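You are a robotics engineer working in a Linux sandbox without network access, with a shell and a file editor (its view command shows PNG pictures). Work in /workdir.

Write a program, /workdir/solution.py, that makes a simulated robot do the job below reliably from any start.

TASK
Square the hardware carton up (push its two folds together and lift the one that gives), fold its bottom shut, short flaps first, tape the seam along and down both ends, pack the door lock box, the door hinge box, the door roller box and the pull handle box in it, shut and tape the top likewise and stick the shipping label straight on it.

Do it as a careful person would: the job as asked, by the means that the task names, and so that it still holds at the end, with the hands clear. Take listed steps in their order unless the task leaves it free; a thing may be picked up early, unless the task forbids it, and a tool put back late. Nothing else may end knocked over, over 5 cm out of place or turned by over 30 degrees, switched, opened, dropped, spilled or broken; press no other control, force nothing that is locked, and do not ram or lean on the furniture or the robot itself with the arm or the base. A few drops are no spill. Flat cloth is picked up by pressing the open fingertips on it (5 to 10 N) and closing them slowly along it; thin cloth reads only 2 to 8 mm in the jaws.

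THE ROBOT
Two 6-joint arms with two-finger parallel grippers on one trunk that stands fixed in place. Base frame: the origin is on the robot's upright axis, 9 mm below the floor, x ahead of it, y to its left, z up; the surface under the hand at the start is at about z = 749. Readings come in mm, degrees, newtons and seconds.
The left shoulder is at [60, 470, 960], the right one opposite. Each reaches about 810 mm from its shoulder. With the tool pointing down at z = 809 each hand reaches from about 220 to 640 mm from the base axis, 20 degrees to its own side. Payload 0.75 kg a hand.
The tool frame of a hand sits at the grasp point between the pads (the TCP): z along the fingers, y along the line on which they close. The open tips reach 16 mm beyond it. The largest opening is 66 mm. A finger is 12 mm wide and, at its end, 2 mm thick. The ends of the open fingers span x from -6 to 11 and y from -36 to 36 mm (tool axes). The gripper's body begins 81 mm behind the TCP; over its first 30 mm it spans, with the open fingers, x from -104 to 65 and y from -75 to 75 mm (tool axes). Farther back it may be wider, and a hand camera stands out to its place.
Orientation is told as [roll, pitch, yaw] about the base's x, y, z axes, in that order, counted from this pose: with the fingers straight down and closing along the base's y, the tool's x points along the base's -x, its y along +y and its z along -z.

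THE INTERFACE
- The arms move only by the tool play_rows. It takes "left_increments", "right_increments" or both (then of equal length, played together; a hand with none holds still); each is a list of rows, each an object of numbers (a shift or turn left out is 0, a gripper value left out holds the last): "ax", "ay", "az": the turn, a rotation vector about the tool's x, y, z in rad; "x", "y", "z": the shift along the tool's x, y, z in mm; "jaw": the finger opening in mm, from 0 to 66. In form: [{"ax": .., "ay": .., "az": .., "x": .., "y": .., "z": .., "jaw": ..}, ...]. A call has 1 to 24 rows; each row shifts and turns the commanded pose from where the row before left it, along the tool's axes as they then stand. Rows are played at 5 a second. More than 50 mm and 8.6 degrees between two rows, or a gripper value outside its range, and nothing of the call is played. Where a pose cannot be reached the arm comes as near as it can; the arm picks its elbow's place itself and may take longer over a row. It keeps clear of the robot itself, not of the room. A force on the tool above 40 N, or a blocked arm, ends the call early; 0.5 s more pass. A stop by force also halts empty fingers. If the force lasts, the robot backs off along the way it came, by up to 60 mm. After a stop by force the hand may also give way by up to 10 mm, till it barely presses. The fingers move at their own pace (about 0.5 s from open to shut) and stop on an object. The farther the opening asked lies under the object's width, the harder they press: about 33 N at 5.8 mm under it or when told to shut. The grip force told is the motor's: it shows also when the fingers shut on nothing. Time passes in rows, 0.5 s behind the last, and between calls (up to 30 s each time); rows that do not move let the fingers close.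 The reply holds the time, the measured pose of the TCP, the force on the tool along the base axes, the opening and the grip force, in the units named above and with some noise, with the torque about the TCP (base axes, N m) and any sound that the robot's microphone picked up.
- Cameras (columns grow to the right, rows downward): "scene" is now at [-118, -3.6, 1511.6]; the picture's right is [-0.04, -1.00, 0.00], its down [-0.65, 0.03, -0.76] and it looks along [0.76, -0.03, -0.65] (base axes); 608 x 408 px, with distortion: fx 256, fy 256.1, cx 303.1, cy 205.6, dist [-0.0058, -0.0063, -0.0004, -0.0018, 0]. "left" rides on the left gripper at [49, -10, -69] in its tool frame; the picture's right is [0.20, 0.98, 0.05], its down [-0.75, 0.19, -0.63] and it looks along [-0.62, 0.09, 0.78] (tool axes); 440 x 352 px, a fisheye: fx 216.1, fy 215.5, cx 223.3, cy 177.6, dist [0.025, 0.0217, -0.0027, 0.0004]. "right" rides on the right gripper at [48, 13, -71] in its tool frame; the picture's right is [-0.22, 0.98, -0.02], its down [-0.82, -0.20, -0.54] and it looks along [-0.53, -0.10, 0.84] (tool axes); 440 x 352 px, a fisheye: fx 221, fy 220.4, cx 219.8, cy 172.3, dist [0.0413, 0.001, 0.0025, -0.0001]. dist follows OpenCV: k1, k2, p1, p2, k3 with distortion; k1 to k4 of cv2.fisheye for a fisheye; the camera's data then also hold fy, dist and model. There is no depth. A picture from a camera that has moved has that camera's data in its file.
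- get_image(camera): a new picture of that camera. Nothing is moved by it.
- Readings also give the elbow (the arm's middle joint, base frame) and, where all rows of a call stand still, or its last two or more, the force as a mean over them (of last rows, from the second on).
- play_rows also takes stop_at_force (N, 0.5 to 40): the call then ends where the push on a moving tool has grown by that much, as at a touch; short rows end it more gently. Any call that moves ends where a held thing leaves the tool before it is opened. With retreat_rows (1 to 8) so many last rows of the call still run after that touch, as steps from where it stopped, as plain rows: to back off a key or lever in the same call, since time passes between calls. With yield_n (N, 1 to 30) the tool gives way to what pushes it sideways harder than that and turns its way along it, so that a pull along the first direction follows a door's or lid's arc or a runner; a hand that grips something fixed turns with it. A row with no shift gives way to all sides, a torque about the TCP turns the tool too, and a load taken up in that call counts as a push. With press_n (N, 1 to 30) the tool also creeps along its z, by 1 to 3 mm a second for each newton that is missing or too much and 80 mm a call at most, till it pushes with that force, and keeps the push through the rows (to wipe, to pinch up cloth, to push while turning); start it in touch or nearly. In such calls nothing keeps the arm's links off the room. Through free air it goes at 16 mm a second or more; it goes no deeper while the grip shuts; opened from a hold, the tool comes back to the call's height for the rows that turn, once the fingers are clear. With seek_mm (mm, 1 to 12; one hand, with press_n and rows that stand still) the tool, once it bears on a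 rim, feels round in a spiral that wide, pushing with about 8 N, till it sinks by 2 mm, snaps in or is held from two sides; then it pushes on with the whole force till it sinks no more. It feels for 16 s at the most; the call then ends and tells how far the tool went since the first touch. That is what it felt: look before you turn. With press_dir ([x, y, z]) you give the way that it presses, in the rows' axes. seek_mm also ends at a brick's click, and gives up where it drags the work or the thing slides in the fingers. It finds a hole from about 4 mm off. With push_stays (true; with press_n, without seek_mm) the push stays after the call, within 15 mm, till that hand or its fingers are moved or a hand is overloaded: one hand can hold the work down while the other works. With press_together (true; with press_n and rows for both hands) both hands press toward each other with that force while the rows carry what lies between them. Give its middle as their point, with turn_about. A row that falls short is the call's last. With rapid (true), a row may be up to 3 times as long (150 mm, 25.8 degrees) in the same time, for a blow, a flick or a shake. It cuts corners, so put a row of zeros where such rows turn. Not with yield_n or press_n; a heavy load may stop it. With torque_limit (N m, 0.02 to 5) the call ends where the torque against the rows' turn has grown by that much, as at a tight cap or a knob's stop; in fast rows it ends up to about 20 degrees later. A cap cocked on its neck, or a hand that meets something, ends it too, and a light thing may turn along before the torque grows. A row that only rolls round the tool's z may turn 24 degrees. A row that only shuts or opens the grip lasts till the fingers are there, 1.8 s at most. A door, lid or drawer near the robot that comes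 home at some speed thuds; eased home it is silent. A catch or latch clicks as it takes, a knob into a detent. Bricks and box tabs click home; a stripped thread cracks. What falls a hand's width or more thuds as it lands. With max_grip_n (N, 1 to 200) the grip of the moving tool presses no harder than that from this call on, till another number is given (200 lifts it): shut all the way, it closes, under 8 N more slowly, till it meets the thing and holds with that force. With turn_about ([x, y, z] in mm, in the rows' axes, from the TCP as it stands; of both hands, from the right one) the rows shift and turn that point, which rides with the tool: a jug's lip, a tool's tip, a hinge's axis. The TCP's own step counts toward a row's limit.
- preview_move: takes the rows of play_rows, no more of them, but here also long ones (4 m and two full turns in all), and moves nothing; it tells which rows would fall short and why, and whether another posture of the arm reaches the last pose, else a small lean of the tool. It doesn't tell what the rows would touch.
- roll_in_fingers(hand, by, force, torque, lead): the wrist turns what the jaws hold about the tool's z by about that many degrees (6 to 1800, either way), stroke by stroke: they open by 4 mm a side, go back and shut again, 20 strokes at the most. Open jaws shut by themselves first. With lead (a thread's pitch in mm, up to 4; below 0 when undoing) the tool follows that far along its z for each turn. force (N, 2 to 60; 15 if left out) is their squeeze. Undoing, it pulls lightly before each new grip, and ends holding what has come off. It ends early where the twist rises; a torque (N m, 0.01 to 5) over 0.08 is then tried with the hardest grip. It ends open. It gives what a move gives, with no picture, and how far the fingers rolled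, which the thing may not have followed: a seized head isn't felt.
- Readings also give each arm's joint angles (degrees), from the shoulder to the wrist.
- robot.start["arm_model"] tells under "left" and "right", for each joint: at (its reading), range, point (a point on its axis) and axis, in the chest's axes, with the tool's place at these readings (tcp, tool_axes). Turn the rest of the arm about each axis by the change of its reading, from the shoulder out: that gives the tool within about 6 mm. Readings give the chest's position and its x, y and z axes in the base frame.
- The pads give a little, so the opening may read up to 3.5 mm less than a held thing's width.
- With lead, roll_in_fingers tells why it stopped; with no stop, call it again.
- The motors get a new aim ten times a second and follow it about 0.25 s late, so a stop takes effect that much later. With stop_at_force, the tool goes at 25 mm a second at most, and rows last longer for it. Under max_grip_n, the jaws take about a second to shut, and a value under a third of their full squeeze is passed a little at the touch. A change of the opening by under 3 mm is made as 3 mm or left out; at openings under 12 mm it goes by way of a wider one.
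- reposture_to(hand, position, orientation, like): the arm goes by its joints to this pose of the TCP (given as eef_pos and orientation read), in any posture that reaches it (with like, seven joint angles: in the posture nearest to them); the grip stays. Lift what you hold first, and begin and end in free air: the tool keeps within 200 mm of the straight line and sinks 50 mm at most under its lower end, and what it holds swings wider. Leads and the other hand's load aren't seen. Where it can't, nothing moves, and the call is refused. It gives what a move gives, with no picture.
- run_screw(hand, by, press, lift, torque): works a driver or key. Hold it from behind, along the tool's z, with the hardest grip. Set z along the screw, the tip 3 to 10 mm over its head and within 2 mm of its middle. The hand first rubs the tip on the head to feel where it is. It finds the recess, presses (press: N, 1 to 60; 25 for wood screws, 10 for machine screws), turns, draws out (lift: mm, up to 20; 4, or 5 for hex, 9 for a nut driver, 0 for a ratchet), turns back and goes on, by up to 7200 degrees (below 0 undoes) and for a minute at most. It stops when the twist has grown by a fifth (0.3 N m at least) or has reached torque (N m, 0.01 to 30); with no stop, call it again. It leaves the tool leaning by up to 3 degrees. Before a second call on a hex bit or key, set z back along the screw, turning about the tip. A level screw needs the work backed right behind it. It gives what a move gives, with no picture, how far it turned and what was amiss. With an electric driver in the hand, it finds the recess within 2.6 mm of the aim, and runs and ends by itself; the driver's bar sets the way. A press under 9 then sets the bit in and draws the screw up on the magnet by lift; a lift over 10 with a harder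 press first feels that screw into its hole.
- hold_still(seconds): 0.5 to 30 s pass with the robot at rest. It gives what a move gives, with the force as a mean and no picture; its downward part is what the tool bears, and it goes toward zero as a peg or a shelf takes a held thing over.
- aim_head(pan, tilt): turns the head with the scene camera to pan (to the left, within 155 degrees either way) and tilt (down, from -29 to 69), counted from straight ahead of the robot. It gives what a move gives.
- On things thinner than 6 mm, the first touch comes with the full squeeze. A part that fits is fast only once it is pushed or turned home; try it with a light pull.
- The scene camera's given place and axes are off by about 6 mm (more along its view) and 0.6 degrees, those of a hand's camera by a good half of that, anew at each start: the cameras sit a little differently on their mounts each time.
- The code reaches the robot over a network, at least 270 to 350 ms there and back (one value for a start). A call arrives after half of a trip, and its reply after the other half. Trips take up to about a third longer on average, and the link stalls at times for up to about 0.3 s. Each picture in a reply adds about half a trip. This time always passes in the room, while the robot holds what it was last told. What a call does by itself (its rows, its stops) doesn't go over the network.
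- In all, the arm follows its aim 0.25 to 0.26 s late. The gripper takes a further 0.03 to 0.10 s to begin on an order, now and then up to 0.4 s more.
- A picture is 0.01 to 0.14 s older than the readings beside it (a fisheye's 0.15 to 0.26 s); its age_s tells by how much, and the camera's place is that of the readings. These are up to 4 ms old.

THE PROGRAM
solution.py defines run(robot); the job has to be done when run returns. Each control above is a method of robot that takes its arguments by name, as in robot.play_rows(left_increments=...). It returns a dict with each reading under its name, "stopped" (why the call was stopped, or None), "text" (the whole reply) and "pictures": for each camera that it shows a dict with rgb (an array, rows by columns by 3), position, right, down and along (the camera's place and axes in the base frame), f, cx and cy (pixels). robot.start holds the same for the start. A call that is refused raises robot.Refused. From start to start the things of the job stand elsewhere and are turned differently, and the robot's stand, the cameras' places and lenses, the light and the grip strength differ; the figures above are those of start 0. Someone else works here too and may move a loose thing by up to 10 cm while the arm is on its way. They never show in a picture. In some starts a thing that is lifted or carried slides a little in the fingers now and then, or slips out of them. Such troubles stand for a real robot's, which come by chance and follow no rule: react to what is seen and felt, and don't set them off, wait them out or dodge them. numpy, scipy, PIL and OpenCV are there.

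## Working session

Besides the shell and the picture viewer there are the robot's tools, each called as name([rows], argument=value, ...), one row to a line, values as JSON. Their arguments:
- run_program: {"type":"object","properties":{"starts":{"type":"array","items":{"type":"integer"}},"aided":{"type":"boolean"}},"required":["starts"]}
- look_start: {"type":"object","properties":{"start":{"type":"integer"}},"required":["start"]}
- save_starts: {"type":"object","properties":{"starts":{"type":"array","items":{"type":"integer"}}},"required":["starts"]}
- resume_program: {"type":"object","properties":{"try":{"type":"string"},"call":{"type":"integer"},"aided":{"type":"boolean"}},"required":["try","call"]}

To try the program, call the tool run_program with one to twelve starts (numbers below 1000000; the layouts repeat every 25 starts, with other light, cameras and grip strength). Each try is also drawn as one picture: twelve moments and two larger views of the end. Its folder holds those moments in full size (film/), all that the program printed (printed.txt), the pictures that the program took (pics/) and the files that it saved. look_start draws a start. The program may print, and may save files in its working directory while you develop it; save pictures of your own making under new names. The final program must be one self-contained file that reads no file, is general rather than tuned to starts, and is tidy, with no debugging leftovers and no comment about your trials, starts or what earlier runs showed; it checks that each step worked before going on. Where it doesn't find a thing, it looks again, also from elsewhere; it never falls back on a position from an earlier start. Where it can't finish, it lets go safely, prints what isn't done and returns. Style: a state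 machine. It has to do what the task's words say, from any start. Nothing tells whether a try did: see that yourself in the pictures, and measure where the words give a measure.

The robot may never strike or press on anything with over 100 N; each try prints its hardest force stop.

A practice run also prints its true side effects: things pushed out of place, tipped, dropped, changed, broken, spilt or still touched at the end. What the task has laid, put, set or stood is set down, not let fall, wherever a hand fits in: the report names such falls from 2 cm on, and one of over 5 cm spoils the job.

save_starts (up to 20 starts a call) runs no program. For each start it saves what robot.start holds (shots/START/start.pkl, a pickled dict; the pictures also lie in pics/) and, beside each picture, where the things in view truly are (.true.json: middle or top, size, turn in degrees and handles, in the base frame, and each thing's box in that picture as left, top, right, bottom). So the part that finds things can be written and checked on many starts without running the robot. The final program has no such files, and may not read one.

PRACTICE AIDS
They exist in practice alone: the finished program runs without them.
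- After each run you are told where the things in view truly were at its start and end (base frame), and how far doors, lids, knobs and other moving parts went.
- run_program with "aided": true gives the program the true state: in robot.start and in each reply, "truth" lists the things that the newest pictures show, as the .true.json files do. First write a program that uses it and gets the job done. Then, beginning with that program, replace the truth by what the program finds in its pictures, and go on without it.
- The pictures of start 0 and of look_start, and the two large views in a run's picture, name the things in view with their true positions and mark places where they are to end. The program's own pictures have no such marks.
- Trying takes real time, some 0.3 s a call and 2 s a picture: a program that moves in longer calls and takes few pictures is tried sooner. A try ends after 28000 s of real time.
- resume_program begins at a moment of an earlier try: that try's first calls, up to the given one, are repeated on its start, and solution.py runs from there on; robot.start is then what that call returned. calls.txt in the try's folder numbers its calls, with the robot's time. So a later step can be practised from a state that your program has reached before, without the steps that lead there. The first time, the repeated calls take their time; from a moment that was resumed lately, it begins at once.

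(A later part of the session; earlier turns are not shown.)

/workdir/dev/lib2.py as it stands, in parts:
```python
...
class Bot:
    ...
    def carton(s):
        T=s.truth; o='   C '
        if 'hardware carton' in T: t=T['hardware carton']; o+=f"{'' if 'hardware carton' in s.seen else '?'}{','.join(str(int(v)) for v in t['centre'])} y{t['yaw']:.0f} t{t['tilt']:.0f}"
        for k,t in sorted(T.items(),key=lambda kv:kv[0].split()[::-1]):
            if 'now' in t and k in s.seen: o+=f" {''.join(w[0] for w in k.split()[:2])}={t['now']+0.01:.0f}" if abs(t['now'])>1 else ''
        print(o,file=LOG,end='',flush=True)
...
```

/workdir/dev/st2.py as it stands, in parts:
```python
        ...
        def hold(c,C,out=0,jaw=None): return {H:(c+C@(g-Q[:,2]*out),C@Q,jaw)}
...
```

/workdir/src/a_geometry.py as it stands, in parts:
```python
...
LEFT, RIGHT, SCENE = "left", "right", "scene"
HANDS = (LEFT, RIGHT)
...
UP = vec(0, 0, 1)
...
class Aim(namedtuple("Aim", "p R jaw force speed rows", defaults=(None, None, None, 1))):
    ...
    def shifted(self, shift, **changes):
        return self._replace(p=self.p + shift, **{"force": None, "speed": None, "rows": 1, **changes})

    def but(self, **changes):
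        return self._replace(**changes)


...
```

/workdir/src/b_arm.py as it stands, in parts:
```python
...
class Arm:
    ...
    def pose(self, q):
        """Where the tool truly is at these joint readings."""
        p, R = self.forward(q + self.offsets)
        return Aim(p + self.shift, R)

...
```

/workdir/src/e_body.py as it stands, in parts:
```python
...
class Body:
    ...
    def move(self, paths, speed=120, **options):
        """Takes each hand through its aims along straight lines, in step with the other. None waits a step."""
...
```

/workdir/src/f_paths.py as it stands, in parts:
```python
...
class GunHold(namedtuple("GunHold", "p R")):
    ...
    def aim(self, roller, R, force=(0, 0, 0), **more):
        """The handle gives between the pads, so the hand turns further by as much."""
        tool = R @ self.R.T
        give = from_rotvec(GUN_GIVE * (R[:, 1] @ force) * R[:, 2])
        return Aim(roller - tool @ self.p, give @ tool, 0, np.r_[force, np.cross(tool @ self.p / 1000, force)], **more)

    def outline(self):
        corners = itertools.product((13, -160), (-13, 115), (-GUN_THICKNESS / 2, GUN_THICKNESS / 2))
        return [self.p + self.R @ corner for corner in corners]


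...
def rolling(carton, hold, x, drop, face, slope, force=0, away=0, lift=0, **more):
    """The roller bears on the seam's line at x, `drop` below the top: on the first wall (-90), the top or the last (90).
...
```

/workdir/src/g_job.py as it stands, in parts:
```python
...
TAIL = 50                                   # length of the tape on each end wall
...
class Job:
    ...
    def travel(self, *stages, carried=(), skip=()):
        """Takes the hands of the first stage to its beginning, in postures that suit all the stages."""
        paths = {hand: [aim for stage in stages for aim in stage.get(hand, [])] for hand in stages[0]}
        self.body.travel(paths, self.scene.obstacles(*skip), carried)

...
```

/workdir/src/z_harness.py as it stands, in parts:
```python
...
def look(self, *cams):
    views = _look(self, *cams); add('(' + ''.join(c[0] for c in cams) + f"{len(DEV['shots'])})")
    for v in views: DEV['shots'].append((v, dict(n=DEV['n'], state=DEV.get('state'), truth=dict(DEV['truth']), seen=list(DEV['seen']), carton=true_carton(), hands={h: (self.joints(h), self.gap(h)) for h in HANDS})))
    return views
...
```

resume_program(try="081_start5", call=267, aided=true)

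```text
start 5: the program ran to its end; ended at 601 s after 10 calls; force stops 0; side effects: hp gun is still touched; hp carton back top is still touched; hp carton front top is still touched; picture: runs/082_start5/film.png
truly, at the start (base frame, mm): door lock box middle [633.0, 101.0, 768.0], turned -165.0 degrees; hardware carton inside top [397.0, 149.0, 828.0], turned -115.0 degrees; door hinge box middle [649.0, 233.0, 765.0], turned -65.0 degrees; door roller box middle [395.0, 355.0, 769.0], turned 97.0 degrees; pull handle box middle [326.0, 415.0, 764.0], turned 83.0 degrees; shipping label middle [549.0, -227.0, 825.0], turned -107.0 degrees; hardware carton back wall middle [373.0, -6.0, 761.0], turned to 178.0 degrees (shut 90.0, open 0.0); hardware carton back top flap middle [454.0, -43.0, 761.0], turned to 0.0 degrees (shut 90.0, open 0.0); hardware carton back bottom flap middle [293.0, 32.0, 761.0], turned to 0.0 degrees (shut 90.0, open 0.0); hardware carton left bottom flap middle [373.0, 193.0, 758.0], turned to 0.0 degrees (shut 90.0, open 0.0); hardware carton front bottom flap middle [357.0, 168.0, 752.0], turned to 0.0 degrees (shut 90.0, open 0.0); hardware carton left wall middle [450.0, 157.0, 758.0], turned to 2.0 degrees (shut 90.0, open 0.0); hardware carton front top flap middle [517.0, 92.0, 752.0], turned to 0.0 degrees (shut 90.0, open 0.0); hardware carton left top flap middle [527.0, 121.0, 758.0], turned to 0.0 degrees (shut 90.0, open 0.0); label feeder middle [574.0, -235.0, 787.0], turned -107.0 degrees; red tape gun middle [476.0, -419.0, 779.0], turned -27.0 degrees
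truly, at the end (base frame, mm): hardware carton middle [349.0, -58.0, 802.0], turned 141.0 degrees; door roller box middle [357.0, -12.0, 805.0], turned 139.0 degrees; shipping label middle [549.0, -227.0, 825.0], turned -107.0 degrees; hardware carton back top flap middle [423.0, 33.0, 864.0], turned to 73.6 degrees (shut 90.0, open 0.0); hardware carton front top flap middle [373.0, -29.0, 863.0], turned to 74.3 degrees (shut 90.0, open 0.0); hardware carton right top flap middle [345.0, 45.0, 850.0], turned to 88.7 degrees (shut 90.0, open 0.0); red tape gun middle [545.0, -455.0, 923.0], turned -29.0 degrees; hardware carton left top flap middle [451.0, -42.0, 850.0], turned to 88.7 degrees (shut 90.0, open 0.0); hardware carton back wall middle [446.0, 61.0, 802.0], turned to 90.2 degrees (shut 90.0, open 0.0); hardware carton right wall middle [315.0, 69.0, 802.0], turned to 89.8 degrees (shut 90.0, open 0.0); hardware carton left wall middle [481.0, -66.0, 802.0], turned to 89.8 degrees (shut 90.0, open 0.0); label feeder middle [574.0, -235.0, 787.0], turned -107.0 degrees; leaflet middle [807.0, -36.0, 883.0], turned -90.0 degrees
truly, parts that move: hardware carton back wall turns from 90 (shut) to 0 (open) degrees: 178 at the start, 90.1 to 178 on the way, 90.2 at the end; hardware carton back top flap turns from 90 (shut) to 0 (open) degrees: 0 at the start, -27.8 to 88.7 on the way, 73.6 at the end; hardware carton back bottom flap turns from 90 (shut) to 0 (open) degrees: 0 at the start, 0 to 90.2 on the way, 90 at the end; hardware carton left bottom flap turns from 90 (shut) to 0 (open) degrees: 0 at the start, 0 to 89.9 on the way, 89.7 at the end; hardware carton front bottom flap turns from 90 (shut) to 0 (open) degrees: 0 at the start, 0 to 90.2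 on the way, 90 at the end; hardware carton left wall turns from 90 (shut) to 0 (open) degrees: 2 at the start, 2 to 89.9 on the way, 89.8 at the end; hardware carton front top flap turns from 90 (shut) to 0 (open) degrees: 0 at the start, -29.5 to 90.4 on the way, 74.3 at the end; hardware carton left top flap turns from 90 (shut) to 0 (open) degrees: 0 at the start, 0 to 136.9 on the way, 88.7 at the end
```

```bash
cd /workdir && ./lg 082 '#' 200
```

```text
--- 082_start5
 #268 |l 366,-7,857 e-1,-2,4 C 391,-7,802 y140 w90 bt=88 ft=90 lt=90 rt=90 G147,31,127 a48 z812 0.0 18.3
 #269 |l 366,-8,864 e0,-3,7 C 391,-7,802 y140 w90 bt=83 ft=84 lt=89 rt=89 G147,31,127 a48 z812 (l0) 0.0
 #271 |l 367,-8,873 e0,-3,5 C 391,-7,802 y140 w90 bt=76 ft=77 lt=89 rt=89 G147,31,127 a48 z812 (l1) 0.0
 #273 |l 366,-5,875 e-7,-8,7 C 391,-7,802 y140 w90 bt=74 ft=75 lt=89 rt=89 G147,31,127 a48 z812 (l2)
 #275 |l 372,5,876 e-10,-10,8 C 397,2,802 y141 w90 bt=74 ft=74 lt=89 rt=89 [lock 397,46,775 y138 t3] [roller 357,-13,805 y139 t5] [handle 401,43,806 y139 t3] G147,31,127 a48 z812 (l3)
 == end t=598 cpu=0
```

```bash
cd /workdir && cat > dev/x.py <<'E'
def extra(job):
    body,scene=job.body,job.scene; c=scene.carton; p=body.aim(LEFT)
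    body.move({LEFT:[p.but(rows=2)]})
    for u in (20,45):
        body.move({LEFT:[p.shifted(u*UP)]},40); body.look(SCENE,LEFT)
    body.move({LEFT:[p.shifted(65*UP)]},40); body.look(LEFT)
    body.move({LEFT:[p.shifted(65*UP,jaw=15,rows=5)]}); body.look(LEFT)
E
./mk resume=081_start5:267 extra=truth,x away
```

```text
(no output)
```

resume_program(try="081_start5", call=267, aided=true)

```text
start 5: the program ran to its end; ended at 604 s after 12 calls; force stops 0; side effects: hp gun is still touched; picture: runs/083_start5/film.png
truly, at the start (base frame, mm): door lock box middle [633.0, 101.0, 768.0], turned -165.0 degrees; hardware carton inside top [397.0, 149.0, 828.0], turned -115.0 degrees; door hinge box middle [649.0, 233.0, 765.0], turned -65.0 degrees; door roller box middle [395.0, 355.0, 769.0], turned 97.0 degrees; pull handle box middle [326.0, 415.0, 764.0], turned 83.0 degrees; shipping label middle [549.0, -227.0, 825.0], turned -107.0 degrees; hardware carton back wall middle [373.0, -6.0, 761.0], turned to 178.0 degrees (shut 90.0, open 0.0); hardware carton back top flap middle [454.0, -43.0, 761.0], turned to 0.0 degrees (shut 90.0, open 0.0); hardware carton back bottom flap middle [293.0, 32.0, 761.0], turned to 0.0 degrees (shut 90.0, open 0.0); hardware carton left bottom flap middle [373.0, 193.0, 758.0], turned to 0.0 degrees (shut 90.0, open 0.0); hardware carton front bottom flap middle [357.0, 168.0, 752.0], turned to 0.0 degrees (shut 90.0, open 0.0); hardware carton left wall middle [450.0, 157.0, 758.0], turned to 2.0 degrees (shut 90.0, open 0.0); hardware carton front top flap middle [517.0, 92.0, 752.0], turned to 0.0 degrees (shut 90.0, open 0.0); hardware carton left top flap middle [527.0, 121.0, 758.0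], turned to 0.0 degrees (shut 90.0, open 0.0); label feeder middle [574.0, -235.0, 787.0], turned -107.0 degrees; red tape gun middle [476.0, -419.0, 779.0], turned -27.0 degrees
truly, at the end (base frame, mm): hardware carton middle [342.0, -66.0, 802.0], turned 140.0 degrees; door roller box middle [350.0, -21.0, 805.0], turned 139.0 degrees; shipping label middle [549.0, -227.0, 825.0], turned -107.0 degrees; hardware carton front top flap middle [361.0, -43.0, 876.0], turned to 53.0 degrees (shut 90.0, open 0.0); hardware carton back top flap middle [421.0, 29.0, 877.0], turned to 51.5 degrees (shut 90.0, open 0.0); red tape gun middle [545.0, -455.0, 923.0], turned -29.0 degrees; hardware carton right top flap middle [338.0, 37.0, 851.0], turned to 87.1 degrees (shut 90.0, open 0.0); hardware carton left top flap middle [444.0, -51.0, 851.0], turned to 87.3 degrees (shut 90.0, open 0.0); hardware carton right wall middle [309.0, 61.0, 802.0], turned to 89.8 degrees (shut 90.0, open 0.0); hardware carton back wall middle [440.0, 52.0, 802.0], turned to 90.2 degrees (shut 90.0, open 0.0); hardware carton left wall middle [473.0, -75.0, 802.0], turned to 89.8 degrees (shut 90.0, open 0.0); hardware carton left bottom flap middle [444.0, -51.0, 755.0], turned to 89.7 degrees (shut 90.0, open 0.0); label feeder middle [574.0, -235.0, 787.0], turned -107.0 degrees; leaflet middle [807.0, -36.0, 883.0], turned -90.0 degrees
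truly, parts that move: hardware carton back wall turns from 90 (shut) to 0 (open) degrees: 178 at the start, 90.2 to 178 on the way, 90.2 at the end; hardware carton back top flap turns from 90 (shut) to 0 (open) degrees: 0 at the start, 0 to 88.7 on the way, 51.5 at the end; hardware carton back bottom flap turns from 90 (shut) to 0 (open) degrees: 0 at the start, 0 to 0 on the way, 0 at the end; hardware carton left bottom flap turns from 90 (shut) to 0 (open) degrees: 0 at the start, 0 to 89.7 on the way, 89.7 at the end; hardware carton front bottom flap turns from 90 (shut) to 0 (open) degrees: 0 at the start, 0 to 0 on the way, 0 at the end; hardware carton left wall turns from 90 (shut) to 0 (open) degrees: 2 at the start, 2 to 89.8 on the way, 89.8 at the end; hardware carton front top flap turns from 90 (shut) to 0 (open) degrees: 0 at the start, 0 to 90.3 on the way, 53 at the end; hardware carton left top flap turns from 90 (shut) to 0 (open) degrees: 0 at the start, 0 to 90.2 on the way, 87.3 at the end
```

```bash
cd /workdir && ./lg 083 '#' 200 | sed 's/G1[^(]*//'; ./sv 083 1,3,4,5 4 0.8
```

```text
--- 083_start5
 #268 |l 366,-7,857 e-1,-2,4 C 391,-7,802 y140 w90 bt=88 ft=90 lt=90 rt=90 
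 #269 |l 367,-7,876 e0,-3,4 C 391,-7,802 y140 w90 bt=73 ft=74 lt=89 rt=89 (sl0)
 #272 |l 363,-5,895 e-3,0,-2 C 391,-7,802 y140 w90 bt=56 ft=60 lt=88 rt=88 (sl2)
 #275 |l 363,-5,914 e-3,0,-3 C 391,-7,802 y140 w90 bt=52 ft=53 lt=87 rt=87 (l4)
 #277 |l 363,-5,915 e-3,0,-3 (l5)
 == end t=600 cpu=0
```

View /workdir/v/a.png

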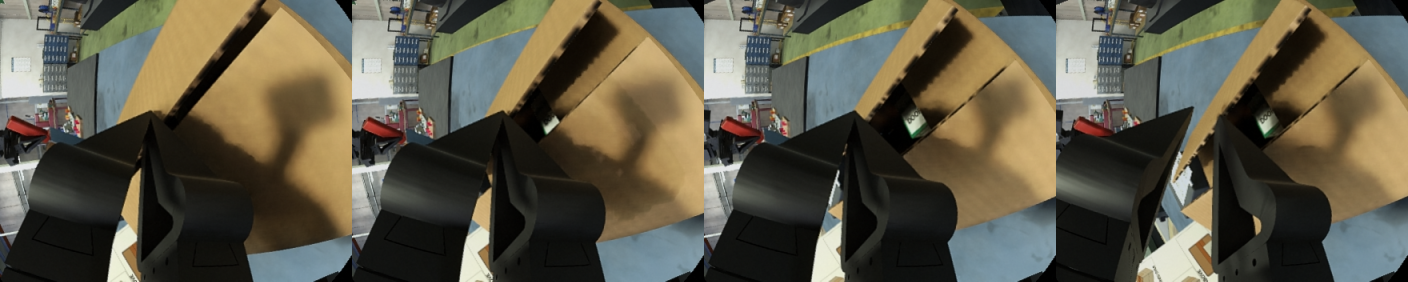

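```bash
cd /workdir && cat > dev/x.py <<'E'
def extra(job):
    body,scene=job.body,job.scene; carton=scene.carton; edge=108.6; p=body.aim(LEFT)
    def roll(*w,**h): return rolling(carton,job.hold,*w,**h)
    def st(): return [roll(-edge, -50, -90, 20, away=25), roll(-edge, TAIL, -90, 8, away=20, speed=80), roll(-edge, TAIL, -90, 6),
                     roll(-edge, TAIL, -90, 6, 3, rows=4), roll(-edge, 8, -90, 8, 3, lift=2),
                     roll(-edge, -12, -90, 12, 1, lift=3), roll(6 - edge, -3, 0, 15, lift=2, rows=3),
                     roll(16 - edge, 0, 0, 15, rows=2), roll(22 - edge, 0, 0, 15, 5, rows=2), roll(-55, 0, 0, 20, 7)]
    job.travel({RIGHT: st()}, carried=job.hold.outline(), skip=["gun"])
    job.hold = scene.find_hold(body.look(SCENE, *HANDS), body.pose(RIGHT), job.hold); f=st()
    body.move({RIGHT: f[:2]})
    body.move({RIGHT: f[2:4], LEFT: [None, p.but(force=2 * carton.x - 14 * UP)]}, 30)
    body.move({RIGHT: f[4:8]}, 30)
    body.move({RIGHT: f[8:], LEFT: [None, p.but(force=-14 * UP)]}, 30)
    body.look(SCENE,*HANDS)
    body.move({LEFT: [p.but(rows=2), p.shifted(15 * UP)]},60); body.look(SCENE,*HANDS)
    body.move({LEFT: [p.shifted(35 * UP)]},60); body.look(SCENE,*HANDS)
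E
./mk resume=081_start5:267 extra=truth,x away
```

```text
(no output)
```

resume_program(try="081_start5", call=267, aided=true)

```text
start 5: the program ran to its end; ended at 619 s after 20 calls; force stops 0; side effects: hp carton front top is still touched; hp gun is still touched; picture: runs/084_start5/film.png
truly, at the start (base frame, mm): door lock box middle [633.0, 101.0, 768.0], turned -165.0 degrees; hardware carton inside top [397.0, 149.0, 828.0], turned -115.0 degrees; door hinge box middle [649.0, 233.0, 765.0], turned -65.0 degrees; door roller box middle [395.0, 355.0, 769.0], turned 97.0 degrees; pull handle box middle [326.0, 415.0, 764.0], turned 83.0 degrees; shipping label middle [549.0, -227.0, 825.0], turned -107.0 degrees; hardware carton back wall middle [373.0, -6.0, 761.0], turned to 178.0 degrees (shut 90.0, open 0.0); hardware carton back top flap middle [454.0, -43.0, 761.0], turned to 0.0 degrees (shut 90.0, open 0.0); hardware carton back bottom flap middle [293.0, 32.0, 761.0], turned to 0.0 degrees (shut 90.0, open 0.0); hardware carton left bottom flap middle [373.0, 193.0, 758.0], turned to 0.0 degrees (shut 90.0, open 0.0); hardware carton front bottom flap middle [357.0, 168.0, 752.0], turned to 0.0 degrees (shut 90.0, open 0.0); hardware carton left wall middle [450.0, 157.0, 758.0], turned to 2.0 degrees (shut 90.0, open 0.0); hardware carton front top flap middle [517.0, 92.0, 752.0], turned to 0.0 degrees (shut 90.0, open 0.0); hardware carton left top flap middle [527.0, 121.0, 758.0], turned to 0.0 degrees (shut 90.0, open 0.0); label feeder middle [574.0, -235.0, 787.0], turned -107.0 degrees; red tape gun middle [476.0, -419.0, 779.0], turned -27.0 degrees
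truly, at the end (base frame, mm): hardware carton middle [336.0, -59.0, 802.0], turned 139.0 degrees; pull handle box middle [391.0, 41.0, 806.0], turned 138.0 degrees; shipping label middle [549.0, -227.0, 825.0], turned -107.0 degrees; hardware carton front top flap middle [361.0, -30.0, 853.0], turned to 90.3 degrees (shut 90.0, open 0.0); hardware carton back top flap middle [411.0, 29.0, 853.0], turned to 90.1 degrees (shut 90.0, open 0.0); hardware carton right top flap middle [334.0, 44.0, 849.0], turned to 90.0 degrees (shut 90.0, open 0.0); red tape gun middle [431.0, -39.0, 1017.0], turned -37.0 degrees; hardware carton left top flap middle [438.0, -45.0, 849.0], turned to 90.0 degrees (shut 90.0, open 0.0); hardware carton back wall middle [436.0, 58.0, 802.0], turned to 90.2 degrees (shut 90.0, open 0.0); hardware carton right wall middle [305.0, 69.0, 802.0], turned to 89.8 degrees (shut 90.0, open 0.0); hardware carton left wall middle [468.0, -70.0, 802.0], turned to 89.8 degrees (shut 90.0, open 0.0); label feeder middle [574.0, -235.0, 787.0], turned -107.0 degrees; leaflet middle [807.0, -36.0, 883.0], turned -90.0 degrees
truly, parts that move: hardware carton back wall turns from 90 (shut) to 0 (open) degrees: 178 at the start, 90.2 to 178 on the way, 90.2 at the end; hardware carton back top flap turns from 90 (shut) to 0 (open) degrees: 0 at the start, 0 to 90.1 on the way, 90.1 at the end; hardware carton back bottom flap turns from 90 (shut) to 0 (open) degrees: 0 at the start, 0 to 0 on the way, 0 at the end; hardware carton left bottom flap turns from 90 (shut) to 0 (open) degrees: 0 at the start, 0 to 0 on the way, 0 at the end; hardware carton front bottom flap turns from 90 (shut) to 0 (open) degrees: 0 at the start, 0 to 0 on the way, 0 at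 the end; hardware carton left wall turns from 90 (shut) to 0 (open) degrees: 2 at the start, 2 to 89.8 on the way, 89.8 at the end; hardware carton front top flap turns from 90 (shut) to 0 (open) degrees: 0 at the start, 0 to 90.3 on the way, 90.3 at the end; hardware carton left top flap turns from 90 (shut) to 0 (open) degrees: 0 at the start, 0 to 90.2 on the way, 90 at the end
```

```bash
cd /workdir && ./lg 084 '#' 200 | sed 's/G1[^R]*//'; ./sv 084 0,1,2,6,4,7
```

```text
--- 084_start5
 #268 |r 486,-64,1085 e0,5,-5 f11,13,-1 g21.6 C 391,-7,802 y140 w90 bt=89 ft=90 lt=90 rt=90 R139,7,99 (slr0)
 #272 |r 516,-89,992 e2,2,2 g21.6 R141,4,3
 #273 |l 366,-7,856 e0,-2,3 f-11,10,20 |r 503,-80,987 e0,2,-3 g22.1 <<heard: rip>> R120,3,-2
 #274 |r 462,-43,1055 e3,2,3 g21.6 <<heard: snap, rip, rip>> R97,9,67
 #275 |l 367,-8,856 e1,-3,3 f-1,4,19 |r 423,-14,1052 e5,-3,2 g21.6 <<heard: rip, rip>> C 391,-7,802 y140 w90 bt=90 ft=90 lt=90 rt=90 R59,2,65 (slr3)
 #279 |l 365,-5,856 e-2,0,-11 f9,-10,-14 C 390,-4,802 y140 w90 bt=90 ft=90 lt=90 rt=90 [handle 394,37,806 y138 t3] R58,2,65 (slr6)
 #283 |l 362,-1,857 e-4,4,-30 f13,-14,-24 C 386,0,802 y140 w90 bt=90 ft=90 lt=90 rt=90 [handle 391,41,806 y138 t3] R56,0,65 C 386,0,802 y139 w90 bt=90 ft=90 lt=90 rt=90 (slr9)
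 == end t=614 cpu=0
```

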